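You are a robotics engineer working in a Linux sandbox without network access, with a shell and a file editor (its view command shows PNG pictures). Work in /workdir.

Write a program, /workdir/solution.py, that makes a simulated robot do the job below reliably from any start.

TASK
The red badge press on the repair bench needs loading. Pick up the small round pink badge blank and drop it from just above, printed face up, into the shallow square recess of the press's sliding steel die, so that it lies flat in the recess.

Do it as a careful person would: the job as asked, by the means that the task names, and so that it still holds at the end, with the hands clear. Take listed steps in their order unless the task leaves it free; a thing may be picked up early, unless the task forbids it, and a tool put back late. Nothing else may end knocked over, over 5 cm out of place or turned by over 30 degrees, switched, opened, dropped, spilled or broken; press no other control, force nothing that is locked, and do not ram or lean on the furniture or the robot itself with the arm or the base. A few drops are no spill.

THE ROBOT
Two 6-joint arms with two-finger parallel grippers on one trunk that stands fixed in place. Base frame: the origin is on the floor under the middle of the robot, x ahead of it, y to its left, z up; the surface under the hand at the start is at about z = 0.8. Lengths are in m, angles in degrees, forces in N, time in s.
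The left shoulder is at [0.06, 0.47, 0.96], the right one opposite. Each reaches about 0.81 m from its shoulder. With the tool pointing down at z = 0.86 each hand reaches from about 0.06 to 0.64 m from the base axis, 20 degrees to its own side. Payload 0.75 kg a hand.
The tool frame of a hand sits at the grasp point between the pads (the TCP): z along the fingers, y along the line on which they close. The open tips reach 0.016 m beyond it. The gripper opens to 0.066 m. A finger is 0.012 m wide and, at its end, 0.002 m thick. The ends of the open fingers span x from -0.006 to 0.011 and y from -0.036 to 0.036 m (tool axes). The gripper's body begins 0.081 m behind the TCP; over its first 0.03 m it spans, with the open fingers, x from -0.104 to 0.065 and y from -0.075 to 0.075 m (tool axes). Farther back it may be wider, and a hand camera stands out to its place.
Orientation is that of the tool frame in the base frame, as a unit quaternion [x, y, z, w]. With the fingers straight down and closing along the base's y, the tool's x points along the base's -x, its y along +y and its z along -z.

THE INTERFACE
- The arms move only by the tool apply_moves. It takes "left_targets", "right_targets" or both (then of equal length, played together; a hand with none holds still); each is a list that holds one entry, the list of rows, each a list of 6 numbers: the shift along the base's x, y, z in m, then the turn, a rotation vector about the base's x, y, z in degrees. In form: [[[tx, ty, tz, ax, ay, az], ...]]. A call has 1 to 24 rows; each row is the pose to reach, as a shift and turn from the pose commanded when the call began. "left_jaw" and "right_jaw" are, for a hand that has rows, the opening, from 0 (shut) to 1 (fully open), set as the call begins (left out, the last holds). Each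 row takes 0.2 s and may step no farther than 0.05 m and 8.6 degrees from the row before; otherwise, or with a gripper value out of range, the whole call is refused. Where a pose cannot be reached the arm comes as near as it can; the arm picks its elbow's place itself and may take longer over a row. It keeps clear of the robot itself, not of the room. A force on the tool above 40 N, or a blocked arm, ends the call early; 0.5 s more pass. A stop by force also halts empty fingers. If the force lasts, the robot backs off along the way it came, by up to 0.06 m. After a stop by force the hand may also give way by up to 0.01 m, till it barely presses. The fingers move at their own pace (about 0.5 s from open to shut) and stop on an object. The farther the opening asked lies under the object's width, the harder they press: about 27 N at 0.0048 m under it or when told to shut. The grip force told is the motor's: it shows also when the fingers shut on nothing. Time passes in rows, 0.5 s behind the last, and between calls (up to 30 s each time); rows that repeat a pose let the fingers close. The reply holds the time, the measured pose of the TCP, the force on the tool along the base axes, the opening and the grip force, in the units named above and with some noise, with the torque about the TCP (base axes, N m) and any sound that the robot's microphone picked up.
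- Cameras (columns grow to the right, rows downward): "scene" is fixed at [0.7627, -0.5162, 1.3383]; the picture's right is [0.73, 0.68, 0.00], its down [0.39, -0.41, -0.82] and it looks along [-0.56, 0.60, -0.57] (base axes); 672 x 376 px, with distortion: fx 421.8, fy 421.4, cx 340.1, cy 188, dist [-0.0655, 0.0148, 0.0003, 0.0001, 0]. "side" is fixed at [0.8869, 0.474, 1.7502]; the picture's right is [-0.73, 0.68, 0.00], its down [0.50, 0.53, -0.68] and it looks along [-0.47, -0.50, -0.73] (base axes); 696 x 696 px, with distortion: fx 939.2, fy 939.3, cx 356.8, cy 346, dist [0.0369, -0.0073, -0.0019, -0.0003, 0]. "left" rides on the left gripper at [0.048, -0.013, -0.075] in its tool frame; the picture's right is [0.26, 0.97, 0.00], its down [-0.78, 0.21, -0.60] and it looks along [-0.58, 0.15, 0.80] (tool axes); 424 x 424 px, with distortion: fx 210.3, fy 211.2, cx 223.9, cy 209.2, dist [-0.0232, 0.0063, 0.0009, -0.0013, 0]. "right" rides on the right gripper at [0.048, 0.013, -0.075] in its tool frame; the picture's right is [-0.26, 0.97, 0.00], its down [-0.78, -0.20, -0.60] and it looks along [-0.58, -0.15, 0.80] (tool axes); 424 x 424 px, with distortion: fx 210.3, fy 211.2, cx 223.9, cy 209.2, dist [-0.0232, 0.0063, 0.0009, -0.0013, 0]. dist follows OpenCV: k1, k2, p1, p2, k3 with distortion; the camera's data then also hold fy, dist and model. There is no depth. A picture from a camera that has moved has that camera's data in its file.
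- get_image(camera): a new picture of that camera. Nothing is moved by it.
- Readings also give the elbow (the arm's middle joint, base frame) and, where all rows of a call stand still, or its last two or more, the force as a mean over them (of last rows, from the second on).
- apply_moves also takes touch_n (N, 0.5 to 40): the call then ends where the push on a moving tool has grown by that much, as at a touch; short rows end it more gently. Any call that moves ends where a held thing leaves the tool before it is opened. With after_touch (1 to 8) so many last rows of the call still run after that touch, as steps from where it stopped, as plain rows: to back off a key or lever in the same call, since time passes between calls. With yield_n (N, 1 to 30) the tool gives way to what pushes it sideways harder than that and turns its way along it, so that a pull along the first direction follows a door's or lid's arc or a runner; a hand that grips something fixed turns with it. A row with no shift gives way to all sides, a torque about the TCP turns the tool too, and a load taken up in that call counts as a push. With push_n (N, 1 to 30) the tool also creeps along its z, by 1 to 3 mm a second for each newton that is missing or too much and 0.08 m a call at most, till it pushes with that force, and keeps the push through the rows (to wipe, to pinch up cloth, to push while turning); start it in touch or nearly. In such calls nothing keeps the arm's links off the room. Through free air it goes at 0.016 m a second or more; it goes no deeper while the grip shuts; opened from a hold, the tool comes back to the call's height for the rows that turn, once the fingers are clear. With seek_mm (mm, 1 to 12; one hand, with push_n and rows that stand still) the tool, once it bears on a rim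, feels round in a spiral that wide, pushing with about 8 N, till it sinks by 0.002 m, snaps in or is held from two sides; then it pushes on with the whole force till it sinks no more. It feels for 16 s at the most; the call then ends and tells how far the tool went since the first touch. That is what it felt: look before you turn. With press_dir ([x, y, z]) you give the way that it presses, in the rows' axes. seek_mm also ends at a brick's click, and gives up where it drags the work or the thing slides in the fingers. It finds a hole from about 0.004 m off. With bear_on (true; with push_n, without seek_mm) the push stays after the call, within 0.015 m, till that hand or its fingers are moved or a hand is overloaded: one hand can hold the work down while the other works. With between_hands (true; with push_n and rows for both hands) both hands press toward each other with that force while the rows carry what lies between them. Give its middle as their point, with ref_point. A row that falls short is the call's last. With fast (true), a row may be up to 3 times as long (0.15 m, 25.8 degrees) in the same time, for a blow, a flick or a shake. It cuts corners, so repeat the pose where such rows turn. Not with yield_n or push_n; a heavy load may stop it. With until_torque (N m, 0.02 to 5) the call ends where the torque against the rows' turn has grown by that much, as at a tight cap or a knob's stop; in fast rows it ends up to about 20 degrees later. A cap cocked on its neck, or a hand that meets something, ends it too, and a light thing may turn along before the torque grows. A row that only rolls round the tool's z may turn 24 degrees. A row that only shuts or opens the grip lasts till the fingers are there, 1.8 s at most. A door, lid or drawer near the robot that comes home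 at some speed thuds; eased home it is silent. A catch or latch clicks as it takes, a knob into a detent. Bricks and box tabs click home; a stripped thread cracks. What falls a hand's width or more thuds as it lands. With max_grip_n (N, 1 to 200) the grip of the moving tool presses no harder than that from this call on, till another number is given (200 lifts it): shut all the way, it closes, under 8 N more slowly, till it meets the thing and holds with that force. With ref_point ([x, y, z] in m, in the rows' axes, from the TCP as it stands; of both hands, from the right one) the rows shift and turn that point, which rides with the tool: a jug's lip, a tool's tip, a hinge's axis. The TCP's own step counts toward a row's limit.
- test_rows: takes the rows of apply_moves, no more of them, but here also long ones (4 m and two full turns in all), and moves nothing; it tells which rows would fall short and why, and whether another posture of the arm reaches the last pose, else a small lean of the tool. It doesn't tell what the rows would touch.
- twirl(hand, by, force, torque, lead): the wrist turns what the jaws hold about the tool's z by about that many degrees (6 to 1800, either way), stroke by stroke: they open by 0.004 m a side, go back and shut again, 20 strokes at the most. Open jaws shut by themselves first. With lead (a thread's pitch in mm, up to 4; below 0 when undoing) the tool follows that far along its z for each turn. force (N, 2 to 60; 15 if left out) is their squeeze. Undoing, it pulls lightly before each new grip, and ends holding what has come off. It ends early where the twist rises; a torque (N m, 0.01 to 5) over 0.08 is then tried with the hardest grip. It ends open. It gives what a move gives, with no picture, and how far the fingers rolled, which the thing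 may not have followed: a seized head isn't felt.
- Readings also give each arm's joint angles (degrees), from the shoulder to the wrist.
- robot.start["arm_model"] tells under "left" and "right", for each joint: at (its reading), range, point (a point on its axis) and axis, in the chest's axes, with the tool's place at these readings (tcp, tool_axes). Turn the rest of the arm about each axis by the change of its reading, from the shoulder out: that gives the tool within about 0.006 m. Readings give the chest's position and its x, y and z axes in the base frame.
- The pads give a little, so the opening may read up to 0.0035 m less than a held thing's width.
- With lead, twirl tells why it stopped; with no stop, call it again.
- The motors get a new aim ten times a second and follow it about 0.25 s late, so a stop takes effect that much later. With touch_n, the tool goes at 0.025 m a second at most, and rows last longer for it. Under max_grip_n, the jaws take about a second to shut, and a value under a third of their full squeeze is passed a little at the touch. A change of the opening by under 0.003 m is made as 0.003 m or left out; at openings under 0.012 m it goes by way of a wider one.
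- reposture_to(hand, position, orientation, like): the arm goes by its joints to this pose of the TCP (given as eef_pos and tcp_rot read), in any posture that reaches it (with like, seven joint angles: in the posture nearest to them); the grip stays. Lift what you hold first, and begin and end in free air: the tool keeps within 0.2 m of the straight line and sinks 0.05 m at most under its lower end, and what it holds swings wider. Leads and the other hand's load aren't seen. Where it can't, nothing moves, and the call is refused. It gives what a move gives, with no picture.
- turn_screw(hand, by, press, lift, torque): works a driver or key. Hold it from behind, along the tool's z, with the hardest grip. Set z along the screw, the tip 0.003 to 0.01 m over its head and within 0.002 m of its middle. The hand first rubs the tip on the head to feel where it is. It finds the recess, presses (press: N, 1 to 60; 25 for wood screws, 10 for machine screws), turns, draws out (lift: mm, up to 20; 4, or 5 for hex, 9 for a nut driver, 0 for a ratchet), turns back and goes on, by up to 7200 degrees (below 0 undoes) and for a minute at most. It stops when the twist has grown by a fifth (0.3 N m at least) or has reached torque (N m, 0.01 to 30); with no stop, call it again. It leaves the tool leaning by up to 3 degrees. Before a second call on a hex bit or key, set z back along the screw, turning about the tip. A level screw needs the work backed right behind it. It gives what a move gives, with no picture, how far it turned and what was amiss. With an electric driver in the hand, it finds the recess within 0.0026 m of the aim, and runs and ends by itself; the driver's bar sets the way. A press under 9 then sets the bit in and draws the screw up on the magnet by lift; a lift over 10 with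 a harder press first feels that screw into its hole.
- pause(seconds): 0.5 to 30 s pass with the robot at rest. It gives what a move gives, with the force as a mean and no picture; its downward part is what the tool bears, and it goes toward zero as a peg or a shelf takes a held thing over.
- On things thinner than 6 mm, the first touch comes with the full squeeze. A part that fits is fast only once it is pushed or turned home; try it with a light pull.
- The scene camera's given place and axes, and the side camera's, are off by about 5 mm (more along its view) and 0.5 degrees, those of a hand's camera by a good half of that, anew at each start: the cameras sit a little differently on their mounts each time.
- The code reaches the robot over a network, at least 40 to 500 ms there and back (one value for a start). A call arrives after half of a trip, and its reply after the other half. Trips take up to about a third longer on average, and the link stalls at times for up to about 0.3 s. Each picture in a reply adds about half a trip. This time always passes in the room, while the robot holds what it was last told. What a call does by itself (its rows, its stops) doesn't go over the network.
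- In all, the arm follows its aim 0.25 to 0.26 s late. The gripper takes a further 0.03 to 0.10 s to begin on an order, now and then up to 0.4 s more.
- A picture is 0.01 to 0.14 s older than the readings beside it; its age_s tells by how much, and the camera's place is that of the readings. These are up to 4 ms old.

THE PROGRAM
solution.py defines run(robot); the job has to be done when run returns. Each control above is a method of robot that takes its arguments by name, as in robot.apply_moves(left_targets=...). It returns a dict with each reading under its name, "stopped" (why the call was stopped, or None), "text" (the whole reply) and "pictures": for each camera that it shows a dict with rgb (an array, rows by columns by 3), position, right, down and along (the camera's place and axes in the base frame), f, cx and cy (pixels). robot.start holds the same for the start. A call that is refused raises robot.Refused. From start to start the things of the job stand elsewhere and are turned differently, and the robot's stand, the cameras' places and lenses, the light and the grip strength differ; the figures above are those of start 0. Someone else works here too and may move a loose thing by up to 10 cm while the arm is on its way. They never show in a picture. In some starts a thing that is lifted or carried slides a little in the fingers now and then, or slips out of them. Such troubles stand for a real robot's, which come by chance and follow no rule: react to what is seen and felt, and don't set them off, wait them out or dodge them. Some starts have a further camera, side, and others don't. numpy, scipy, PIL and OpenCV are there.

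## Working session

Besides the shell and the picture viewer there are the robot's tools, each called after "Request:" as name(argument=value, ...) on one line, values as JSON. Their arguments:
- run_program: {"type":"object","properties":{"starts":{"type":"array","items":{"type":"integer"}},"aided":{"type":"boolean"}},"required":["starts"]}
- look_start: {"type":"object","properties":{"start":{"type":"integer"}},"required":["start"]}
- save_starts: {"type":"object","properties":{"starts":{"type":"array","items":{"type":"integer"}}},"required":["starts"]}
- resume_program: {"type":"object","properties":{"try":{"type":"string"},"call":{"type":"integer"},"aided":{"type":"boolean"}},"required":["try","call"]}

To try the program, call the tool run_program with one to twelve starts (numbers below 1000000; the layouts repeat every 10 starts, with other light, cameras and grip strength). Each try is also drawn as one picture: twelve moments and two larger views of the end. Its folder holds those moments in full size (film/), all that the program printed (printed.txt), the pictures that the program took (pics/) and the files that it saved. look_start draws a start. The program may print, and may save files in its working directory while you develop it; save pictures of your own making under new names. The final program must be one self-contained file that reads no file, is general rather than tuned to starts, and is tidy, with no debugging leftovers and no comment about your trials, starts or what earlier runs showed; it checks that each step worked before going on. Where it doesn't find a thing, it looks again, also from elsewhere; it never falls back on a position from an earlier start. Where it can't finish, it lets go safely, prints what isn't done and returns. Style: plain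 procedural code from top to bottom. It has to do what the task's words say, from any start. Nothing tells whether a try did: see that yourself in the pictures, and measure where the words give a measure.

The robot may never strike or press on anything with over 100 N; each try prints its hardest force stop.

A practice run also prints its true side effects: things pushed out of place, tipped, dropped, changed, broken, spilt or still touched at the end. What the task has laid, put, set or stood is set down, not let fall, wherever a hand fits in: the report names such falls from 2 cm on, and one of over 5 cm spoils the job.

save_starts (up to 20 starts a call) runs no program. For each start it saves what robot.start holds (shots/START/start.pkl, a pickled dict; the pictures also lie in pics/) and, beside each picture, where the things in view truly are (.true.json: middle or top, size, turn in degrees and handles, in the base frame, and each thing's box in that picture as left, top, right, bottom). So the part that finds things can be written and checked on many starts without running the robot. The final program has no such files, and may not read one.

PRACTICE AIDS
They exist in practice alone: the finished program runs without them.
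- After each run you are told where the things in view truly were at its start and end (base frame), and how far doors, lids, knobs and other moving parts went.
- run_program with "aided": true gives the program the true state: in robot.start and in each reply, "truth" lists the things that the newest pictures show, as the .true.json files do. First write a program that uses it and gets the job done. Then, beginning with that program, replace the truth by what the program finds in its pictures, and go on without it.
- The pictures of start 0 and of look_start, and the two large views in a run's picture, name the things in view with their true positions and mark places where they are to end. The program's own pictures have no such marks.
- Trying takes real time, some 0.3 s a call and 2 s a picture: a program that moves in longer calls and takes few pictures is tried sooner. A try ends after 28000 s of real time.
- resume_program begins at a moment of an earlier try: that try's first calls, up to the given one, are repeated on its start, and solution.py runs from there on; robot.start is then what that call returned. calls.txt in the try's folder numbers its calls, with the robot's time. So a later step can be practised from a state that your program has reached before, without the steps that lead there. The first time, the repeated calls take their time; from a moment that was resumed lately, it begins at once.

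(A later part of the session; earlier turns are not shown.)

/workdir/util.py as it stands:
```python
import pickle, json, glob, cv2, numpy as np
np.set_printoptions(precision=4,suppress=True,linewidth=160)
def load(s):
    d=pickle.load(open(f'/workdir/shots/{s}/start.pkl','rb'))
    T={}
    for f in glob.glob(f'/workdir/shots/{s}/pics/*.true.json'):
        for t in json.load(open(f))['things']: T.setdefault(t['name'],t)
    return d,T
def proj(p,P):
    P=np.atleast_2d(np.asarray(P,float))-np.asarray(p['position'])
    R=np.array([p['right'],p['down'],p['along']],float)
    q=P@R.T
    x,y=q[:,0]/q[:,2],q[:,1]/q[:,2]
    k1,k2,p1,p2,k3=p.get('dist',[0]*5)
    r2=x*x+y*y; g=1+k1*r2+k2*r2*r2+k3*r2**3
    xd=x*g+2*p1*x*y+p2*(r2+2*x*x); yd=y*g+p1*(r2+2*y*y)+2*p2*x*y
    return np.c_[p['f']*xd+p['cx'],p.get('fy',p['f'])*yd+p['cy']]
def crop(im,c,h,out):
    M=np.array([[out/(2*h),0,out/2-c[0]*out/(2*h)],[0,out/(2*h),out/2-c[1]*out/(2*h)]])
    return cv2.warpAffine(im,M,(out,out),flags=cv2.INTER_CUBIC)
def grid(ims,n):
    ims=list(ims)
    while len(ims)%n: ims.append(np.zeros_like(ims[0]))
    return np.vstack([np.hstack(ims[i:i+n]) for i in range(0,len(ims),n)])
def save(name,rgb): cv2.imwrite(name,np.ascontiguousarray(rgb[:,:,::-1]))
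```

View /workdir/m_a.png

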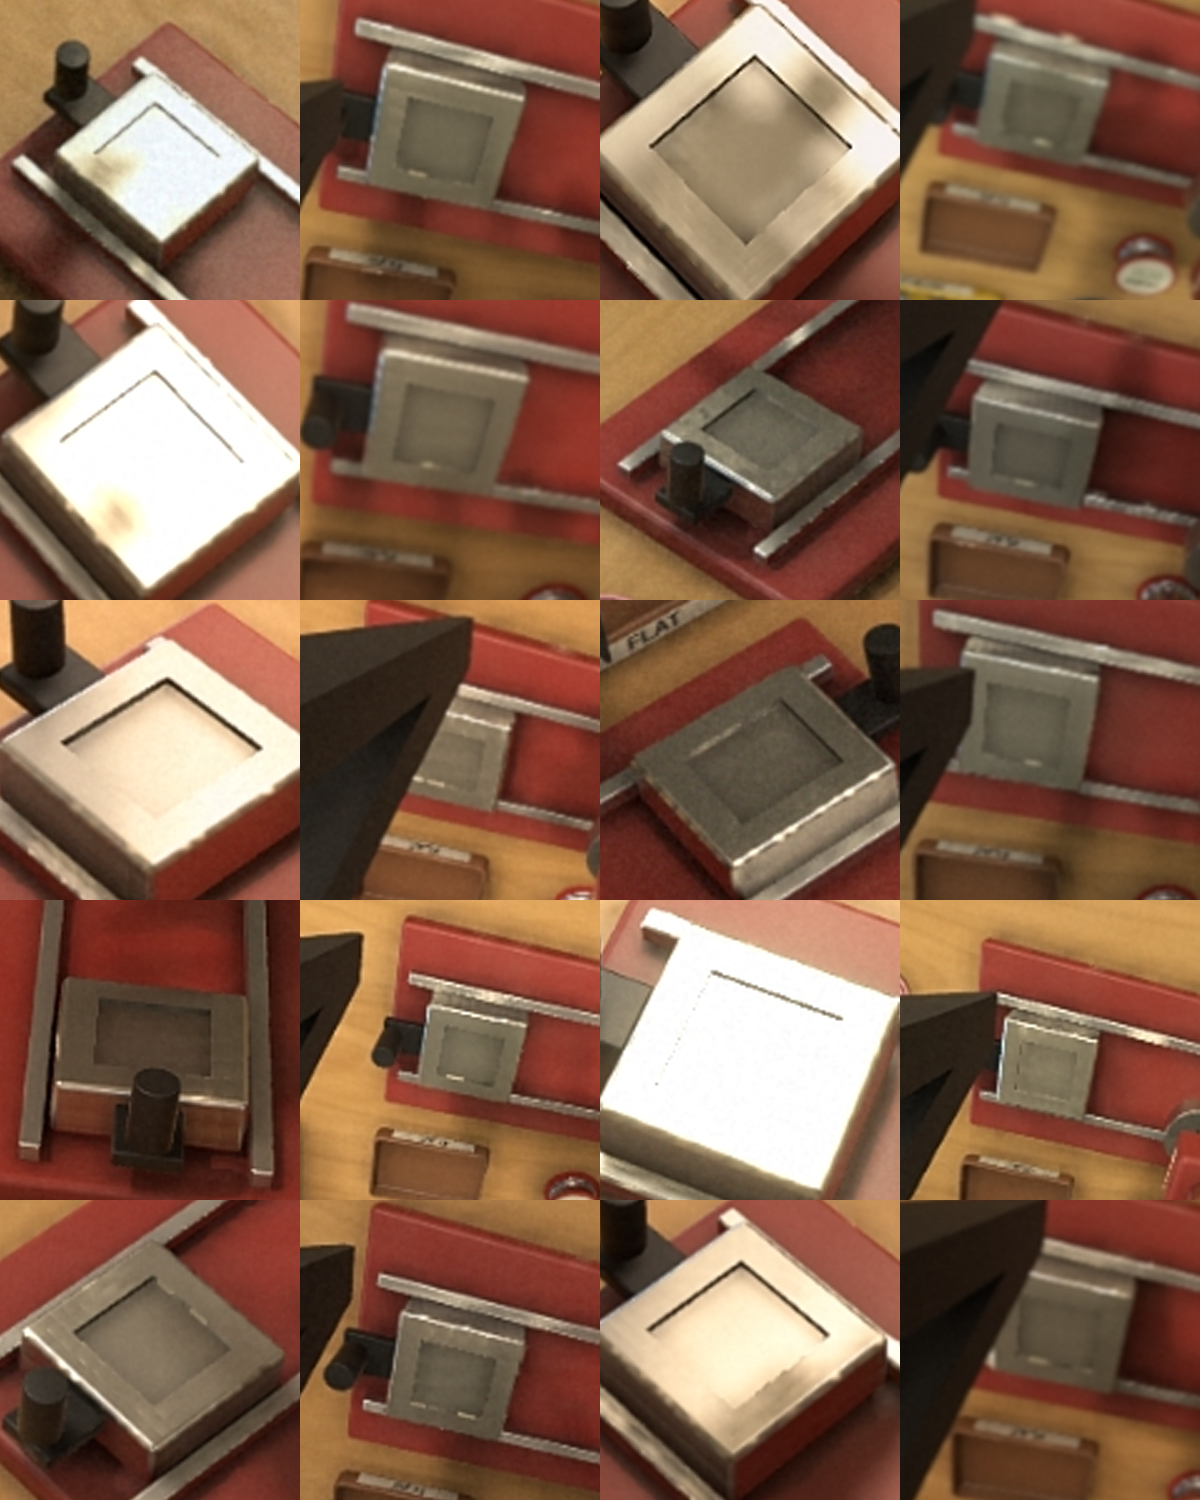

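View /workdir/m_b.png

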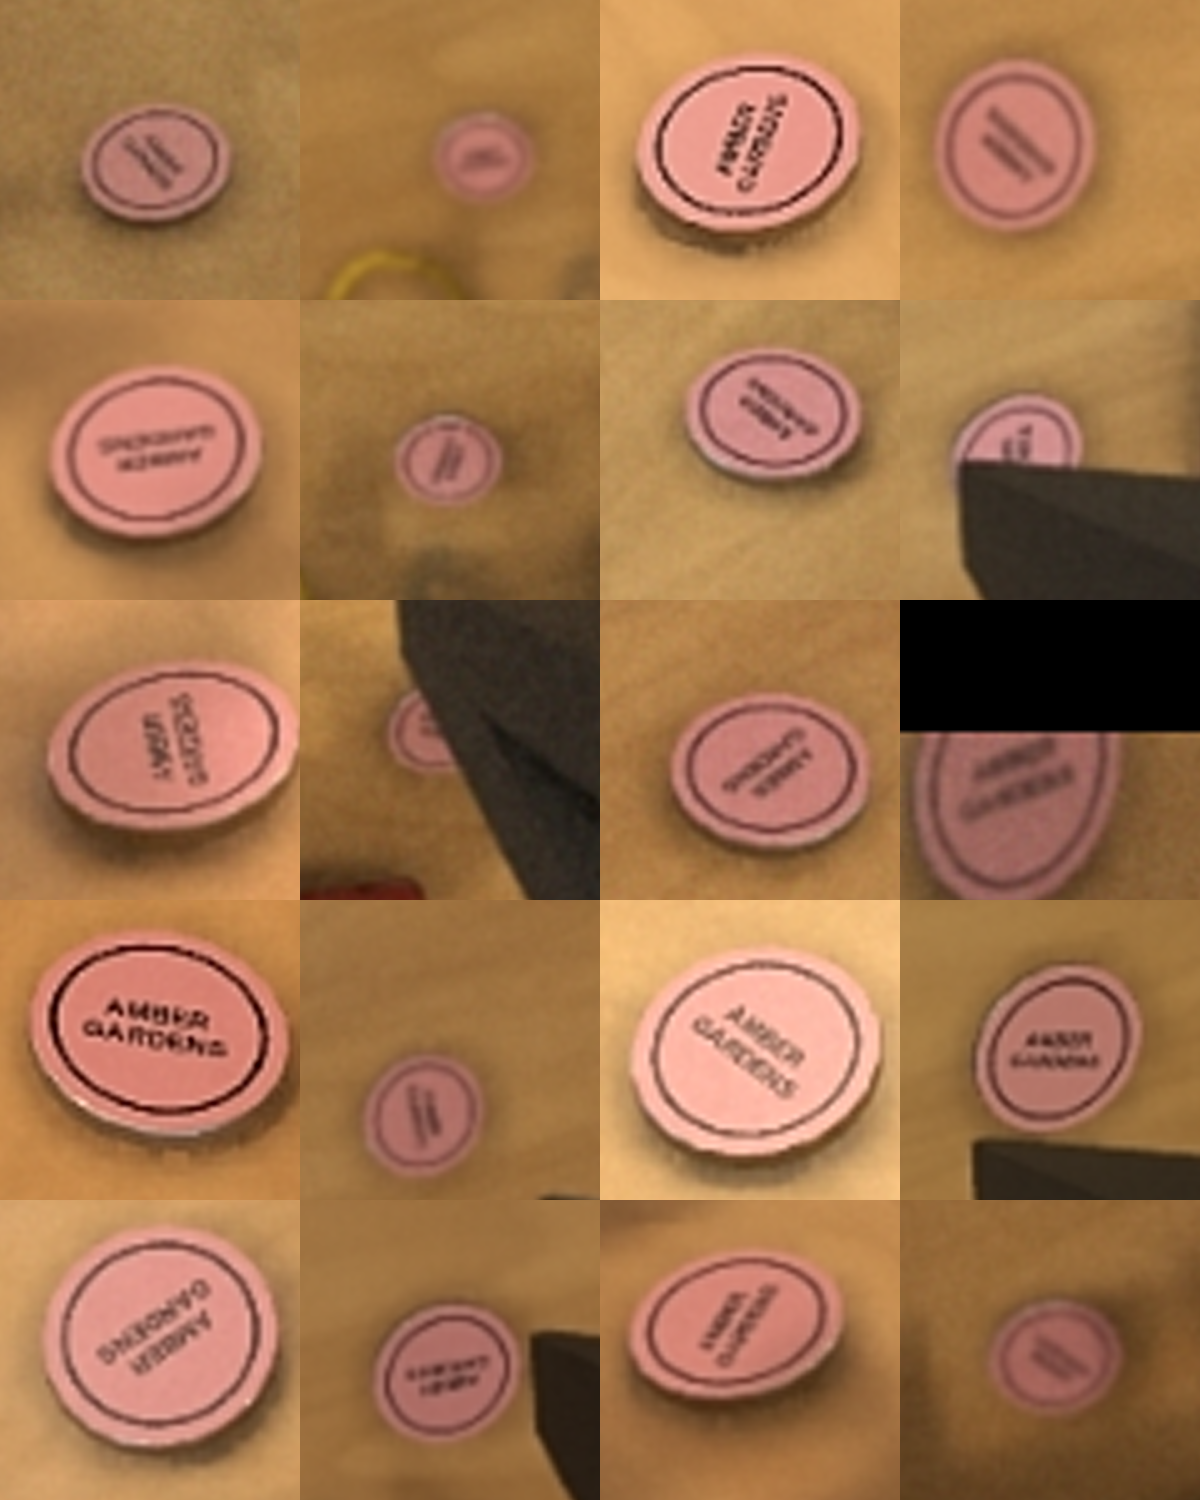

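```bash
cd /workdir; cat >> util.py <<'E'
def ortho(p,x0,x1,y0,y1,z,res):
    xs=np.arange(x1,x0,-res); ys=np.arange(y1,y0,-res)
    X,Y=np.meshgrid(xs,ys,indexing='ij')
    uv=proj(p,np.c_[X.ravel(),Y.ravel(),np.full(X.size,z)]).astype(np.float32).reshape(*X.shape,2)
    return cv2.remap(p['rgb'],uv[...,0],uv[...,1],cv2.INTER_CUBIC)
E
python3 -c "
from util import *
ims=[]
for s,c in ((0,'scene'),(9,'scene'),(4,'scene'),(8,'side')):
    d,T=load(s)
    o=ortho(d['pictures'][c],0.2,0.75,-0.4,0.4,0.8,0.00115).copy()
    for x in np.arange(0.2,0.75,0.1): cv2.putText(o,'%.1f'%x,(0,int((0.75-x)/0.00115)),0,0.4,(0,255,255)); cv2.line(o,(0,int((0.75-x)/0.00115)),(700,int((0.75-x)/0.00115)),(0,255,255))
    for y in np.arange(-0.3,0.4,0.1): cv2.putText(o,'%.1f'%y,(int((0.4-y)/0.00115),10),0,0.4,(0,255,255)); cv2.line(o,(int((0.4-y)/0.00115),0),(int((0.4-y)/0.00115),700),(0,255,255))
    ims.append(o)
save('m_a.png',grid(ims,2))
ims=[]
for s in (3,5,6,8): ims.append(load(s)[0]['pictures']['side']['rgb'])
save('m_b.png',grid(ims,2))
"
```

```text
(no output)
```

View /workdir/m_a.png

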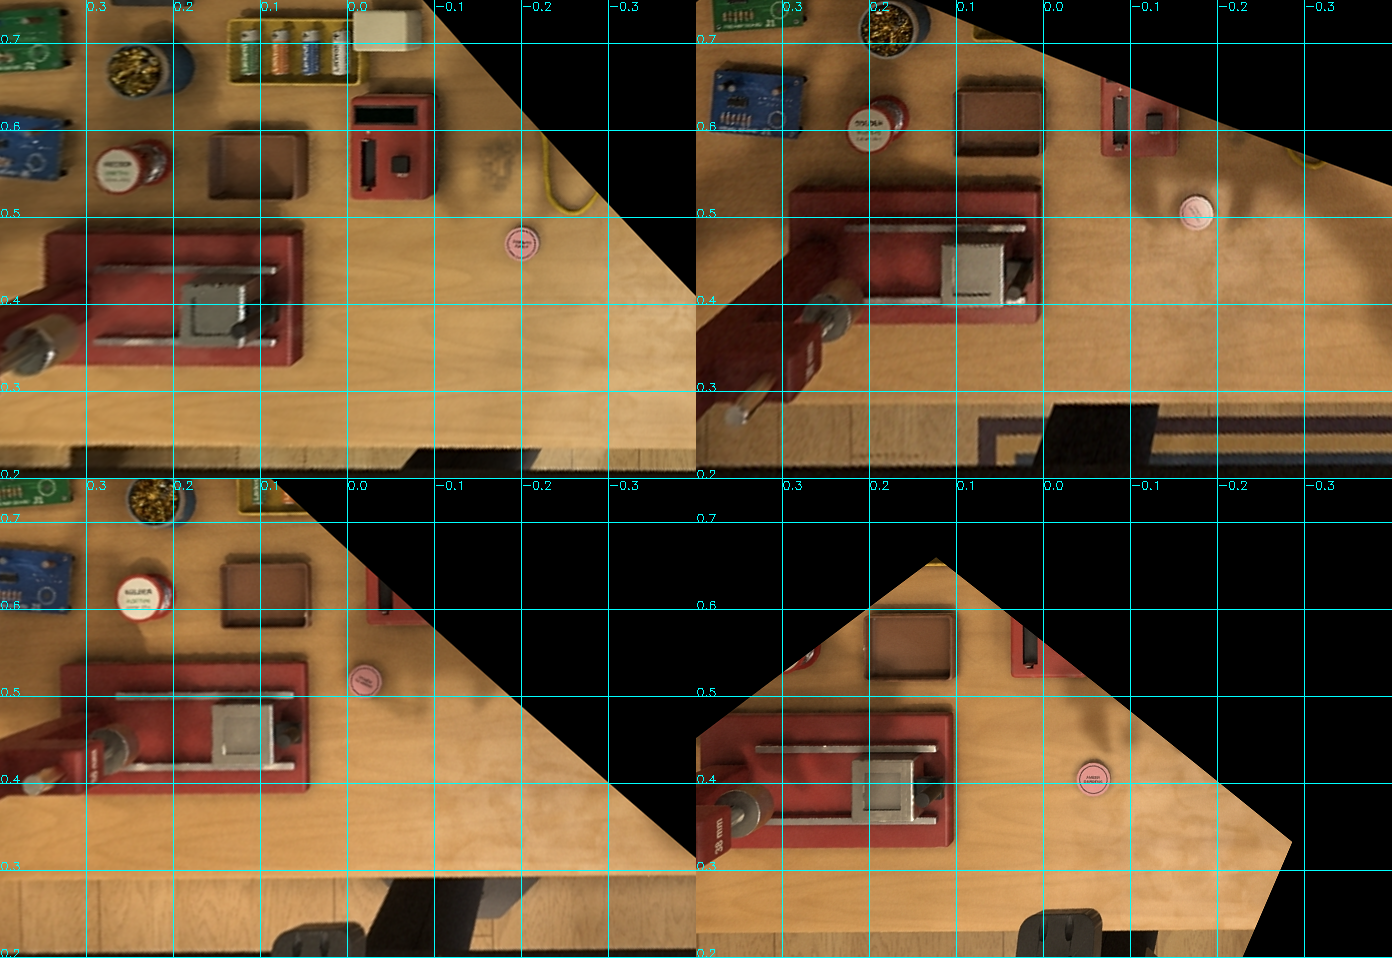

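View /workdir/m_b.png

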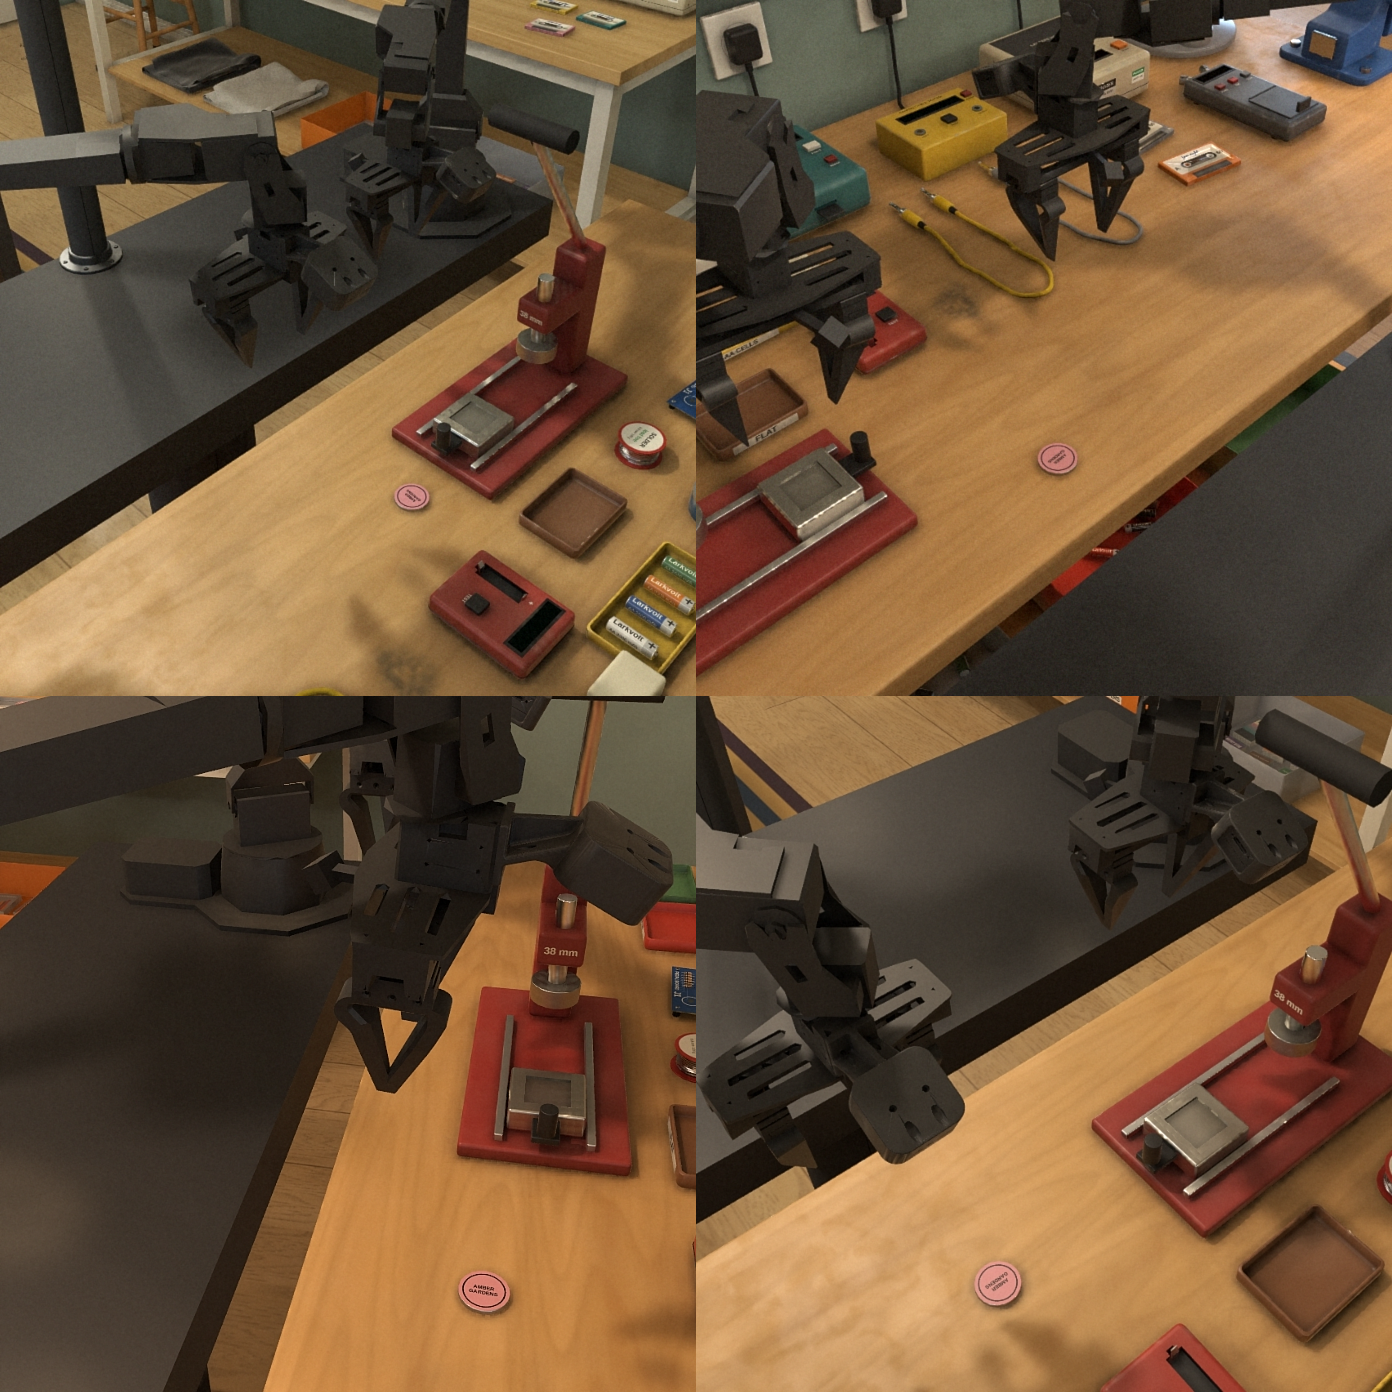

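```bash
cd /workdir; mkdir -p exp; cat > exp/base.py <<'E'
import numpy as np, pickle, time
from scipy.spatial.transform import Rotation as Rot
np.set_printoptions(precision=4,suppress=True,linewidth=160)
LOG=[]; S={}
DOWN=np.diag([-1.,1,-1])
def note(tag,r):
    S['r']=r; LOG.append((tag,r))
    h=S.get('h','left')
    R=Rot.from_quat(r[h+'_tcp_rot'])
    print(len(LOG)-1,tag,'t=%.1f'%r['time'],'p',r[h+'_eef_pos'],'cmd-p',np.round((S[h][0]-r[h+'_eef_pos'])*1000,1),'rot',np.round((S[h][1]*R.inv()).as_rotvec(degrees=True),2),'F',r[h+'_force'],'w',r[h+'_gripper_width'],r[h+'_grip_force'],r['stopped'],list(r.get('pictures',{})))
    return r
def init(robot):
    for h in ('left','right'): S[h]=[np.array(robot.start[h+'_eef_pos']),Rot.from_quat(robot.start[h+'_tcp_rot'])]
    note('start',robot.start)
def ori(az,tilt=0): return Rot.from_euler('z',az,degrees=True)*Rot.from_euler('y',-tilt,degrees=True)*Rot.from_matrix(DOWN)
def go(robot,h,p=None,R=None,jaw=None,step=0.03,hold=0,tag='go',d=None,**kw):
    S['h']=h
    p0,R0=S[h]
    if d is not None: p=p0+np.array(d)
    p=p0 if p is None else np.array(p,float); R=R0 if R is None else R
    rv=(R*R0.inv()).as_rotvec(degrees=True)
    n=int(max(1,np.ceil(np.linalg.norm(p-p0)/step),np.ceil(np.linalg.norm(rv)/7)))
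    rows=[list(np.r_[(p-p0)*k/n,rv*k/n]) for k in list(range(1,n+1))+[n]*hold]
    a={h+'_targets':[rows]}
    if jaw is not None: a[h+'_jaw']=jaw
    r=robot.apply_moves(**a,**kw)
    S[h]=[p,R]
    return note(tag,r)
def pic(robot,c,tag='pic'): return note(tag,robot.get_image(camera=c))
def dump(): pickle.dump(LOG,open('log.pkl','wb'))
def truth(r,name): return [t for t in r['truth'] if t['name']==name]
E
cat > exp/e1.py <<'E'
def run(robot):
  try:
    init(robot)
    print(robot.start['truth'][:2] if isinstance(robot.start['truth'],list) else robot.start['truth'].keys())
    r=go(robot,'right',[0.28,-0.3,1.0],ori(0))
    print(r['text']); print(r.keys())
    p=S['left'][0]
    go(robot,'left',[0.2,p[1],p[2]],ori(0))
    go(robot,'left',[0.24,0.15,0.93])
    go(robot,'left',[0.39,0.14,0.9])
    r=pic(robot,'left'); print(r['text']); print(r.keys())
    go(robot,'left',[0.41,0.16,0.88])
    pic(robot,'left')
    for ax in range(3):
        for sgn in (1,-1):
            for i in range(6):
                d=np.zeros(3); d[ax]=sgn*0.001
                go(robot,'left',d=d,tag='step%d %d'%(ax,sgn))
    note('pause',robot.pause(seconds=3))
    go(robot,'left',[0.33,0.14,0.89])
    go(robot,'left',[0.33,0.03,0.89])
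    go(robot,'left',[0.394,0.029,0.87])
    pic(robot,'left')
    go(robot,'left',[0.394,0.029,0.84])
    pic(robot,'left')
    r=go(robot,'left',[0.394,0.029,0.80],touch_n=5,step=0.004)
    print(r['text'])
    pic(robot,'left')
  finally: dump()
E
cat exp/base.py exp/e1.py > solution.py
```

```text
(no output)
```

Request:
run_program(starts=[7], aided=true)

```text
start 7: the program crashed; ended at 8 s after 5 calls; force stops 0; side effects: none; picture: runs/002_start7/film.png
truly, at the start (base frame, m): badge blank middle [0.394, 0.029, 0.802], turned 73.0 degrees; badge press die cup top [0.41, 0.16, 0.837], turned 0.0 degrees; badge press lever middle [0.41, 0.239, 1.139], turned to -0.0 degrees (shut 0.0, open 55.0); badge press ram middle [0.41, 0.275, 0.9], slid to 0.0 (shut 0.0, open 0.029); battery tester bay spring middle [0.545, 0.004, 0.827], slid to -0.0 (shut 0.0, open 0.003); battery tester test button middle [0.57, -0.034, 0.829], slid to -0.0 (shut 0.0, open 0.002); badge press die middle [0.41, 0.155, 0.829], slid to 0.0 (shut 0.0, open 0.115); battery tester middle [0.585, -0.015, 0.816], turned -90.0 degrees; badge press middle [0.41, 0.24, 0.895], turned 0.0 degrees; yellow patch cable middle [0.601, -0.21, 0.804]; flat batteries tray middle [0.56, 0.145, 0.808], turned -90.0 degrees; battery middle [0.69, 0.049, 0.811], turned -90.0 degrees; felt bench block middle [0.715, -0.005, 0.812], turned -90.0 degrees; battery middle [0.69, 0.083, 0.811], turned -90.0 degrees; solder reel middle [0.56, 0.28, 0.813], turned -90.0 degrees; battery tray middle [0.69, 0.1, 0.807], turned -90.0 degrees
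truly, at the end (base frame, m): badge blank middle [0.394, 0.029, 0.802], turned 73.0 degrees; badge press die cup top [0.41, 0.16, 0.837], turned 0.0 degrees; badge press die middle [0.41, 0.155, 0.829], slid to 0.0 (shut 0.0, open 0.115); badge press ram middle [0.41, 0.275, 0.9], slid to 0.0 (shut 0.0, open 0.029); badge press middle [0.41, 0.24, 0.895], turned 0.0 degrees; flat batteries tray middle [0.56, 0.145, 0.808], turned -90.0 degrees; battery tester bay spring middle [0.545, 0.004, 0.827], slid to -0.0 (shut 0.0, open 0.003); solder reel middle [0.56, 0.28, 0.813], turned -90.0 degrees; badge press lever middle [0.41, 0.239, 1.139], turned to -0.0 degrees (shut 0.0, open 55.0); battery tester test button middle [0.57, -0.034, 0.829], slid to -0.0 (shut 0.0, open 0.002); battery tester middle [0.585, -0.015, 0.816], turned -90.0 degrees; battery middle [0.69, 0.151, 0.811], turned -90.0 degrees; brass tip cleaner middle [0.67, 0.26, 0.815], turned -90.0 degrees; battery middle [0.69, 0.117, 0.811], turned -90.0 degrees; battery tray middle [0.69, 0.1, 0.807], turned -90.0 degrees; battery middle [0.69, 0.083, 0.811], turned -90.0 degrees
truly, parts that move: badge press lever turns from 0 (shut) to 55 (open) degrees: -0 at the start, -0 to -0 on the way, -0 at the end; badge press ram slides from 0 (shut) to 29 (open) mm: 0 at the start, 0 to 0 on the way, 0 at the end; battery tester bay spring slides from 0 (shut) to 3 (open) mm: -0 at the start, -0 to -0 on the way, -0 at the end; battery tester test button slides from 0 (shut) to 2 (open) mm: -0 at the start, -0 to -0 on the way, -0 at the end; badge press die slides from 0 (shut) to 115 (open) mm: 0 at the start, 0 to 0 on the way, 0 at the end
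], 'yaw': 73.0, 'tilt': 0, 'foot_top_z': [0.8, 0.804]}, {'name': 'badge press die cup', 'top': [0.41, 0.16, 0.837], 'size': [0.041, 0.041], 'yaw': 0.0}]
1 go t=2.6 p [0.2793, -0.298, 1.0045] cmd-p [ 0.7 -2.  -4.5] rot [ 0.   -0.34  0.  ] F [10.1, 9.4, 4.6] w 0.066 0.2 None []
time: 2.6
left_eef_pos: [0.2805, 0.2162, 1.1204]
left_tcp_rot: [0.001, 1.0, 0.004, -0.004]
left_force: [2.2, -2.2, 3.9]
left_moment: [0.17, 0.16, -0.02]
left_gripper_width: 0.066
left_grip_force: 0.1
left_joint angles: [49.0, -3.0, 0.0, 81.9, 0.1, 101.7, 48.9]
left_elbow: [0.089, 0.437, 1.2632]
right_eef_pos: [0.2793, -0.298, 1.0045]
right_tcp_rot: [0.0, 1.0, 0.0, -0.003]
right_force: [10.1, 9.4, 4.6]
right_moment: [-0.16, 0.04, 0.02]
right_gripper_width: 0.066
right_grip_force: 0.2
right_joint angles: [38.0, -13.9, 0.0, 115.6, 0.2, 78.6, 37.9]
right_elbow: [0.0489, -0.479, 1.266]
right joints allow a turn about the tool's z of: [130.0, -210.0]
chest position: [0.0001, 0.0001, 0.96]
chest axes: [[1.0, 0.0, 0.0], [0.0, 1.0, 0.0], [0.0, 0.0, 1.0]]
dict_keys(['stopped', 'text', 'time', 'left_eef_pos', 'left_tcp_rot', 'left_force', 'left_moment', 'left_gripper_width', 'left_grip_force', 'left_joint angles', 'left_elbow', 'right_eef_pos', 'right_tcp_rot', 'right_force', 'right_moment', 'right_gripper_width', 'right_grip_force', 'right_joint angles', 'right_elbow', "right joints allow a turn about the tool's z of", 'chest position', 'chest axes', 'truth', 'pictures'])
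2 go t=4.0 p [0.203, 0.2152, 1.1174] cmd-p [-3.   1.   3.2] rot [-0.69 -0.11  0.23] F [8.1, -12.8, 11.1] w 0.066 0.0 None []
3 go t=6.0 p [0.2402, 0.1516, 0.9367] cmd-p [-0.2 -1.6 -6.7] rot [0.46 0.57 0.11] F [1.7, -4.1, 6.8] w 0.066 0.1 None []
4 go t=7.8 p [0.385, 0.1441, 0.8991] cmd-p [ 5.  -4.1  0.9] rot [0.11 0.11 0.11] F [-12.2, 13.4, -2.4] w 0.066 0.0 None []
Traceback (most recent call last):
  File "solution.py", line 42, in run
    r=pic(robot,'left'); print(r['text']); print(r.keys())
  File "solution.py", line 29, in pic
    def pic(robot,c,tag='pic'): return note(tag,robot.get_image(camera=c))
                                       ~~~~^^^^^^^^^^^^^^^^^^^^^^^^^^^^^^^
  File "solution.py", line 9, in note
    R=Rot.from_quat(r[h+'_tcp_rot'])
                    ~^^^^^^^^^^^^^^
KeyError: 'left_tcp_rot'
```

```bash
cd /workdir; ls runs/002_start7; cat runs/002_start7/calls.txt; python3 -c "
import pickle
L=pickle.load(open('runs/002_start7/log.pkl','rb'))
r=L[-1][1]; print(r.keys()); print(r['text']); print({k:v for k,v in r['pictures']['left'].items() if k!='rgb'})"
python3 - <<'E'
s=open('/workdir/exp/base.py').read()
s=s.replace("    h=S.get('h','left')\n","    h=S.get('h','left')\n    if h+'_tcp_rot' not in r: print(len(LOG)-1,tag); return r\n")
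open('/workdir/exp/base.py','w').write(s)
E
sed -i '/robot.start\[.truth.\]\[:2\]/d; s/; print(r.keys())//; /^    print(r\[.text.\])$/d' exp/e1.py; cat exp/base.py exp/e1.py > solution.py
```

```text
calls.txt
film
film.png
log.pkl
pics
printed.txt
solution.py
1 2.6 s apply_moves
2 4.0 s apply_moves
3 6.0 s apply_moves
4 7.8 s apply_moves
5 8.0 s get_image
dict_keys(['stopped', 'text', 'taken', 'truth', 'pictures'])
taken
{'position': array([0.3376, 0.1297, 0.9735]), 'right': array([-2.532e-01,  9.674e-01, -4.000e-04]), 'down': array([0.7756, 0.2033, 0.5976]), 'along': array([ 0.5782,  0.151 , -0.8019]), 'f': 210.3, 'cx': 223.9, 'cy': 209.2, 'fy': 211.2, 'dist': array([-0.0232,  0.0063,  0.0009, -0.0013,  0.    ]), 'model': 'radial', 'age_s': 0.032}
```

Request:
run_program(starts=[7], aided=true)

```text
start 7: the program ran to its end; ended at 52 s after 52 calls; force stops 0; side effects: none; picture: runs/003_start7/film.png
truly, at the start (base frame, m): badge blank middle [0.394, 0.029, 0.802], turned 73.0 degrees; badge press die cup top [0.41, 0.16, 0.837], turned 0.0 degrees; badge press lever middle [0.41, 0.239, 1.139], turned to -0.0 degrees (shut 0.0, open 55.0); badge press ram middle [0.41, 0.275, 0.9], slid to 0.0 (shut 0.0, open 0.029); battery tester bay spring middle [0.545, 0.004, 0.827], slid to -0.0 (shut 0.0, open 0.003); battery tester test button middle [0.57, -0.034, 0.829], slid to -0.0 (shut 0.0, open 0.002); badge press die middle [0.41, 0.155, 0.829], slid to 0.0 (shut 0.0, open 0.115); battery tester middle [0.585, -0.015, 0.816], turned -90.0 degrees; badge press middle [0.41, 0.24, 0.895], turned 0.0 degrees; yellow patch cable middle [0.601, -0.21, 0.804]; flat batteries tray middle [0.56, 0.145, 0.808], turned -90.0 degrees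; battery middle [0.69, 0.049, 0.811], turned -90.0 degrees; felt bench block middle [0.715, -0.005, 0.812], turned -90.0 degrees; battery middle [0.69, 0.083, 0.811], turned -90.0 degrees; solder reel middle [0.56, 0.28, 0.813], turned -90.0 degrees; battery tray middle [0.69, 0.1, 0.807], turned -90.0 degrees
truly, at the end (base frame, m): badge blank middle [0.447, -0.049, 0.802], turned 72.0 degrees; badge press die cup top [0.41, 0.16, 0.837], turned 0.0 degrees; badge press die middle [0.41, 0.155, 0.829], slid to 0.0 (shut 0.0, open 0.115); battery tester bay spring middle [0.545, 0.004, 0.827], slid to -0.0 (shut 0.0, open 0.003); battery tester test button middle [0.57, -0.034, 0.829], slid to -0.0 (shut 0.0, open 0.002); battery tester middle [0.585, -0.015, 0.816], turned -90.0 degrees; flat batteries tray middle [0.56, 0.145, 0.808], turned -90.0 degrees; badge press middle [0.41, 0.24, 0.895], turned 0.0 degrees; badge press ram middle [0.41, 0.275, 0.9], slid to 0.0 (shut 0.0, open 0.029); solder reel middle [0.56, 0.28, 0.813], turned -90.0 degrees; battery middle [0.69, 0.049, 0.811], turned -90.0 degrees; battery middle [0.69, 0.083, 0.811], turned -90.0 degrees; battery tray middle [0.69, 0.1, 0.807], turned -90.0 degrees; battery middle [0.69, 0.117, 0.811], turned -90.0 degrees; battery middle [0.69, 0.151, 0.811], turned -90.0 degrees; yellow patch cable middle [0.601, -0.21, 0.804]
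truly, parts that move: badge press lever turns from 0 (shut) to 55 (open) degrees: -0 at the start, -0 to -0 on the way, -0 at the end; badge press ram slides from 0 (shut) to 29 (open) mm: 0 at the start, 0 to 0 on the way, 0 at the end; battery tester bay spring slides from 0 (shut) to 3 (open) mm: -0 at the start, -0 to -0 on the way, -0 at the end; battery tester test button slides from 0 (shut) to 2 (open) mm: -0 at the start, -0 to -0 on the way, -0 at the end; badge press die slides from 0 (shut) to 115 (open) mm: 0 at the start, 0 to 0 on the way, 0 at the end
.4067, 0.1658, 0.8733] cmd-p [ 3.3 -5.8  7.7] rot [-0.34 -0.57  0.11] F [-10.8, 9.5, -5.8] w 0.066 0.1 None []
33 step2 1 t=31.4 p [0.4061, 0.165, 0.8733] cmd-p [ 3.9 -5.   8.7] rot [-0.34 -0.57  0.11] F [-9.0, 8.1, -4.7] w 0.066 0.1 None []
34 step2 1 t=32.3 p [0.4059, 0.165, 0.8736] cmd-p [ 4.1 -5.   9.4] rot [-0.34 -0.69  0.11] F [-4.8, 5.6, -4.6] w 0.066 0.0 None []
35 step2 1 t=33.1 p [0.4058, 0.1653, 0.8747] cmd-p [ 4.2 -5.3  9.3] rot [-0.46 -0.8   0.11] F [-8.8, 8.3, -5.9] w 0.066 0.0 None []
36 step2 1 t=34.0 p [0.4058, 0.1652, 0.875] cmd-p [ 4.2 -5.2 10. ] rot [-0.46 -0.8   0.11] F [-8.2, 8.1, -5.5] w 0.066 0.0 None []
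37 step2 1 t=34.8 p [0.4055, 0.1654, 0.8752] cmd-p [ 4.5 -5.4 10.8] rot [-0.57 -0.92  0.11] F [-8.8, 7.9, -5.3] w 0.066 0.1 None []
38 step2 -1 t=35.6 p [0.4057, 0.1652, 0.8755] cmd-p [ 4.3 -5.2  9.5] rot [-0.57 -0.92  0.11] F [-3.5, 3.8, -3.0] w 0.066 0.0 None []
39 step2 -1 t=36.5 p [0.4058, 0.165, 0.8757] cmd-p [ 4.2 -5.   8.3] rot [-0.57 -0.8   0.11] F [-3.2, 2.6, -2.0] w 0.066 0.0 None []
40 step2 -1 t=37.3 p [0.4058, 0.1649, 0.8759] cmd-p [ 4.2 -4.9  7.1] rot [-0.46 -0.8   0.11] F [-3.4, 3.6, -0.1] w 0.066 0.1 None []
41 step2 -1 t=38.2 p [0.4061, 0.1646, 0.876] cmd-p [ 3.9 -4.6  6. ] rot [-0.46 -0.69  0.11] F [-2.9, 2.5, -1.5] w 0.066 0.0 None []
42 step2 -1 t=39.0 p [0.4069, 0.1639, 0.876] cmd-p [ 3.1 -3.9  5. ] rot [-0.34 -0.57  0.11] F [0.8, -1.0, 0.9] w 0.066 0.0 None []
43 step2 -1 t=39.9 p [0.4069, 0.1639, 0.876] cmd-p [ 3.1 -3.9  4. ] rot [-0.34 -0.46  0.11] F [1.3, -0.6, 1.0] w 0.066 0.0 None []
44 pause t=43.5 p [0.407, 0.1637, 0.876] cmd-p [ 3.  -3.7  4. ] rot [-0.34 -0.46  0.11] F [1.2, 0.2, 1.2] w 0.066 0.0 None []
45 go t=44.8 p [0.3298, 0.1451, 0.8789] cmd-p [ 0.2 -5.1 11.1] rot [-0.92 -0.92  0.  ] F [12.2, -14.4, -2.2] w 0.066 0.0 None []
46 go t=46.2 p [0.3276, 0.0356, 0.8868] cmd-p [ 2.4 -5.6  3.2] rot [0.   0.   0.11] F [-12.0, 19.5, -2.6] w 0.066 0.1 None []
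47 go t=47.4 p [0.3882, 0.0317, 0.8673] cmd-p [ 5.8 -2.7  2.7] rot [-0.11  0.    0.  ] F [-17.6, 21.8, -2.3] w 0.066 0.1 None []
48 pic
49 go t=48.8 p [0.3911, 0.0301, 0.8427] cmd-p [ 2.9 -1.1 -2.7] rot [0.34 0.34 0.11] F [3.4, -5.8, 5.6] w 0.066 0.1 None []
50 pic
51 go t=51.5 p [0.3912, 0.0304, 0.8153] cmd-p [  2.8  -1.4 -15.3] rot [ 0.34  0.34 -0.11] F [-3.8, 5.9, -0.7] w 0.066 0.1 stopped in row 9 (left hand): the force on the tool changed by as much as was asked; the commanded pose now lies on the row's line, as far along as the tool got []
52 pic
```

```bash
cd /workdir; sed -n 1,60p runs/003_start7/printed.txt | grep -v '^[a-z]' | cut -c1-140 | sed -n 5,34p; python3 -c "
from util import *
L=pickle.load(open('runs/003_start7/log.pkl','rb'))
ims=[]
for t,r in L:
    if t=='pic':
        p=r['pictures']['left']; im=cv2.resize(p['rgb'],None,fx=1.6,fy=1.6,interpolation=cv2.INTER_CUBIC)
        pts=[[0.41+a*0.0205,0.16+b*0.0205,0.84] for a in (-1,1) for b in (-1,1)]
        for u in proj(p,pts): cv2.circle(im,tuple(int(x) for x in (u+.5)*1.6),2,(0,255,0),-1)
        ims.append(im); print([x['centre'] for x in r['truth'] if x['name']=='badge blank'])
save('m_a.png',grid(ims[:2]+ims[3:],2))
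"
```

```text
4 go t=7.8 p [0.3848, 0.1439, 0.899] cmd-p [ 5.2 -3.9  1. ] rot [0.11 0.11 0.11] F [-12.3, 13.4, -2.5] w 0.066 0.0 None []
5 pic
6 go t=9.2 p [0.4081, 0.161, 0.883] cmd-p [ 1.9 -1.  -3. ] rot [0.34 0.34 0.11] F [3.7, -4.7, 6.9] w 0.066 0.1 None []
7 pic
8 step0 1 t=10.3 p [0.4086, 0.1622, 0.881] cmd-p [ 2.4 -2.2 -1. ] rot [0.23 0.34 0.11] F [-7.6, 6.0, 1.3] w 0.066 0.1 None []
9 step0 1 t=11.1 p [0.4088, 0.1624, 0.8799] cmd-p [ 3.2 -2.4  0.1] rot [0.23 0.11 0.11] F [-10.5, 8.6, -0.9] w 0.066 0.0 None []
10 step0 1 t=12.0 p [0.409, 0.1624, 0.8799] cmd-p [ 4.  -2.4  0.1] rot [0.23 0.11 0.11] F [-10.8, 8.7, 0.4] w 0.066 0.0 None []
11 step0 1 t=12.8 p [0.4091, 0.1629, 0.8783] cmd-p [ 4.9 -2.9  1.7] rot [0.11 0.   0.11] F [-15.1, 11.7, -1.0] w 0.066 0.1 None []
12 step0 1 t=13.7 p [0.4098, 0.1629, 0.8781] cmd-p [ 5.2 -2.9  1.9] rot [0.11 0.   0.11] F [-15.6, 12.8, -1.8] w 0.066 0.1 None []
13 step0 1 t=14.5 p [0.4114, 0.1638, 0.8785] cmd-p [ 4.6 -3.8  1.5] rot [0.11 0.   0.11] F [-15.5, 11.8, -1.5] w 0.066 0.0 None []
14 step0 -1 t=15.4 p [0.4116, 0.1636, 0.8782] cmd-p [ 3.4 -3.6  1.8] rot [ 0.11 -0.11  0.11] F [-9.6, 7.5, -0.1] w 0.066 0.1 None []
15 step0 -1 t=16.2 p [0.4117, 0.1636, 0.8782] cmd-p [ 2.3 -3.6  1.8] rot [ 0.11 -0.11  0.11] F [-10.1, 7.4, -1.0] w 0.066 0.0 None []
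16 step0 -1 t=17.0 p [0.4117, 0.1635, 0.8782] cmd-p [ 1.3 -3.5  1.8] rot [ 0.11 -0.11  0.11] F [2.3, -1.0, 3.5] w 0.066 0.1 None []
17 step0 -1 t=17.9 p [0.4114, 0.1633, 0.878] cmd-p [ 0.6 -3.3  2. ] rot [ 0.11 -0.11  0.11] F [4.5, -3.3, 3.0] w 0.066 0.0 None []
18 step0 -1 t=18.7 p [0.4104, 0.1636, 0.8771] cmd-p [ 0.6 -3.6  2.9] rot [-0.11 -0.23  0.11] F [7.8, -6.9, 3.8] w 0.066 0.2 None []
19 step0 -1 t=19.6 p [0.41, 0.1634, 0.8769] cmd-p [ 0.  -3.4  3.1] rot [-0.11 -0.23  0.11] F [8.0, -5.8, 3.6] w 0.066 0.1 None []
20 step1 1 t=20.4 p [0.4096, 0.1636, 0.8766] cmd-p [ 0.4 -2.6  3.4] rot [-0.11 -0.34  0.11] F [7.1, -6.3, 3.1] w 0.066 0.0 None []
21 step1 1 t=21.3 p [0.4087, 0.1642, 0.8754] cmd-p [ 1.3 -2.2  4.6] rot [-0.23 -0.46  0.11] F [9.0, -9.0, 3.2] w 0.066 0.0 None []
22 step1 1 t=22.1 p [0.4078, 0.165, 0.8742] cmd-p [ 2.2 -2.   5.8] rot [-0.34 -0.46  0.11] F [10.9, -9.5, 2.3] w 0.066 0.1 None []
23 step1 1 t=23.0 p [0.4076, 0.1652, 0.8739] cmd-p [ 2.4 -1.2  6.1] rot [-0.34 -0.46  0.11] F [11.0, -10.7, 2.2] w 0.066 0.1 None []
24 step1 1 t=23.8 p [0.4068, 0.1659, 0.873] cmd-p [ 3.2 -0.9  7. ] rot [-0.46 -0.57  0.11] F [10.9, -10.7, 1.6] w 0.066 0.1 None []
25 step1 1 t=24.6 p [0.4058, 0.168, 0.8709] cmd-p [ 4.2 -2.   9.1] rot [-0.57 -0.92  0.11] F [12.6, -12.2, -0.4] w 0.066 0.1 None []
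26 step1 -1 t=25.5 p [0.4057, 0.1682, 0.8708] cmd-p [ 4.3 -3.2  9.2] rot [-0.57 -0.92  0.11] F [7.9, -8.5, -0.6] w 0.066 0.0 None []
27 step1 -1 t=26.4 p [0.4057, 0.1682, 0.8709] cmd-p [ 4.3 -4.2  9.1] rot [-0.57 -0.92  0.11] F [2.3, -1.9, -2.9] w 0.066 0.1 None []
28 step1 -1 t=27.2 p [0.4058, 0.1682, 0.8711] cmd-p [ 4.2 -5.2  8.9] rot [-0.57 -0.92  0.11] F [-1.9, 2.6, -2.8] w 0.066 0.0 None []
29 step1 -1 t=28.1 p [0.4059, 0.168, 0.8713] cmd-p [ 4.1 -6.   8.7] rot [-0.57 -0.8   0.11] F [-8.2, 7.7, -4.0] w 0.066 0.1 None []
30 step1 -1 t=28.9 p [0.4061, 0.1676, 0.8715] cmd-p [ 3.9 -6.6  8.5] rot [-0.46 -0.8   0.11] F [-7.4, 7.4, -4.3] w 0.066 0.0 None []
31 step1 -1 t=29.8 p [0.4058, 0.1667, 0.8721] cmd-p [ 4.2 -6.7  7.9] rot [-0.46 -0.69  0.11] F [-8.4, 8.9, -5.0] w 0.066 0.1 None []
32 step2 1 t=30.6 p [0.4067, 0.1658, 0.8733] cmd-p [ 3.3 -5.8  7.7] rot [-0.34 -0.57  0.11] F [-10.8, 9.5, -5.8] w 0.066 0.1 None []
33 step2 1 t=31.4 p [0.4061, 0.165, 0.8733] cmd-p [ 3.9 -5.   8.7] rot [-0.34 -0.57  0.11] F [-9.0, 8.1, -4.7] w 0.066 0.1 None []
[[0.394, 0.029, 0.802]]
[[0.394, 0.029, 0.802]]
[[0.432, -0.026, 0.802]]
[[0.447, -0.049, 0.802]]
[[0.447, -0.049, 0.802]]
```

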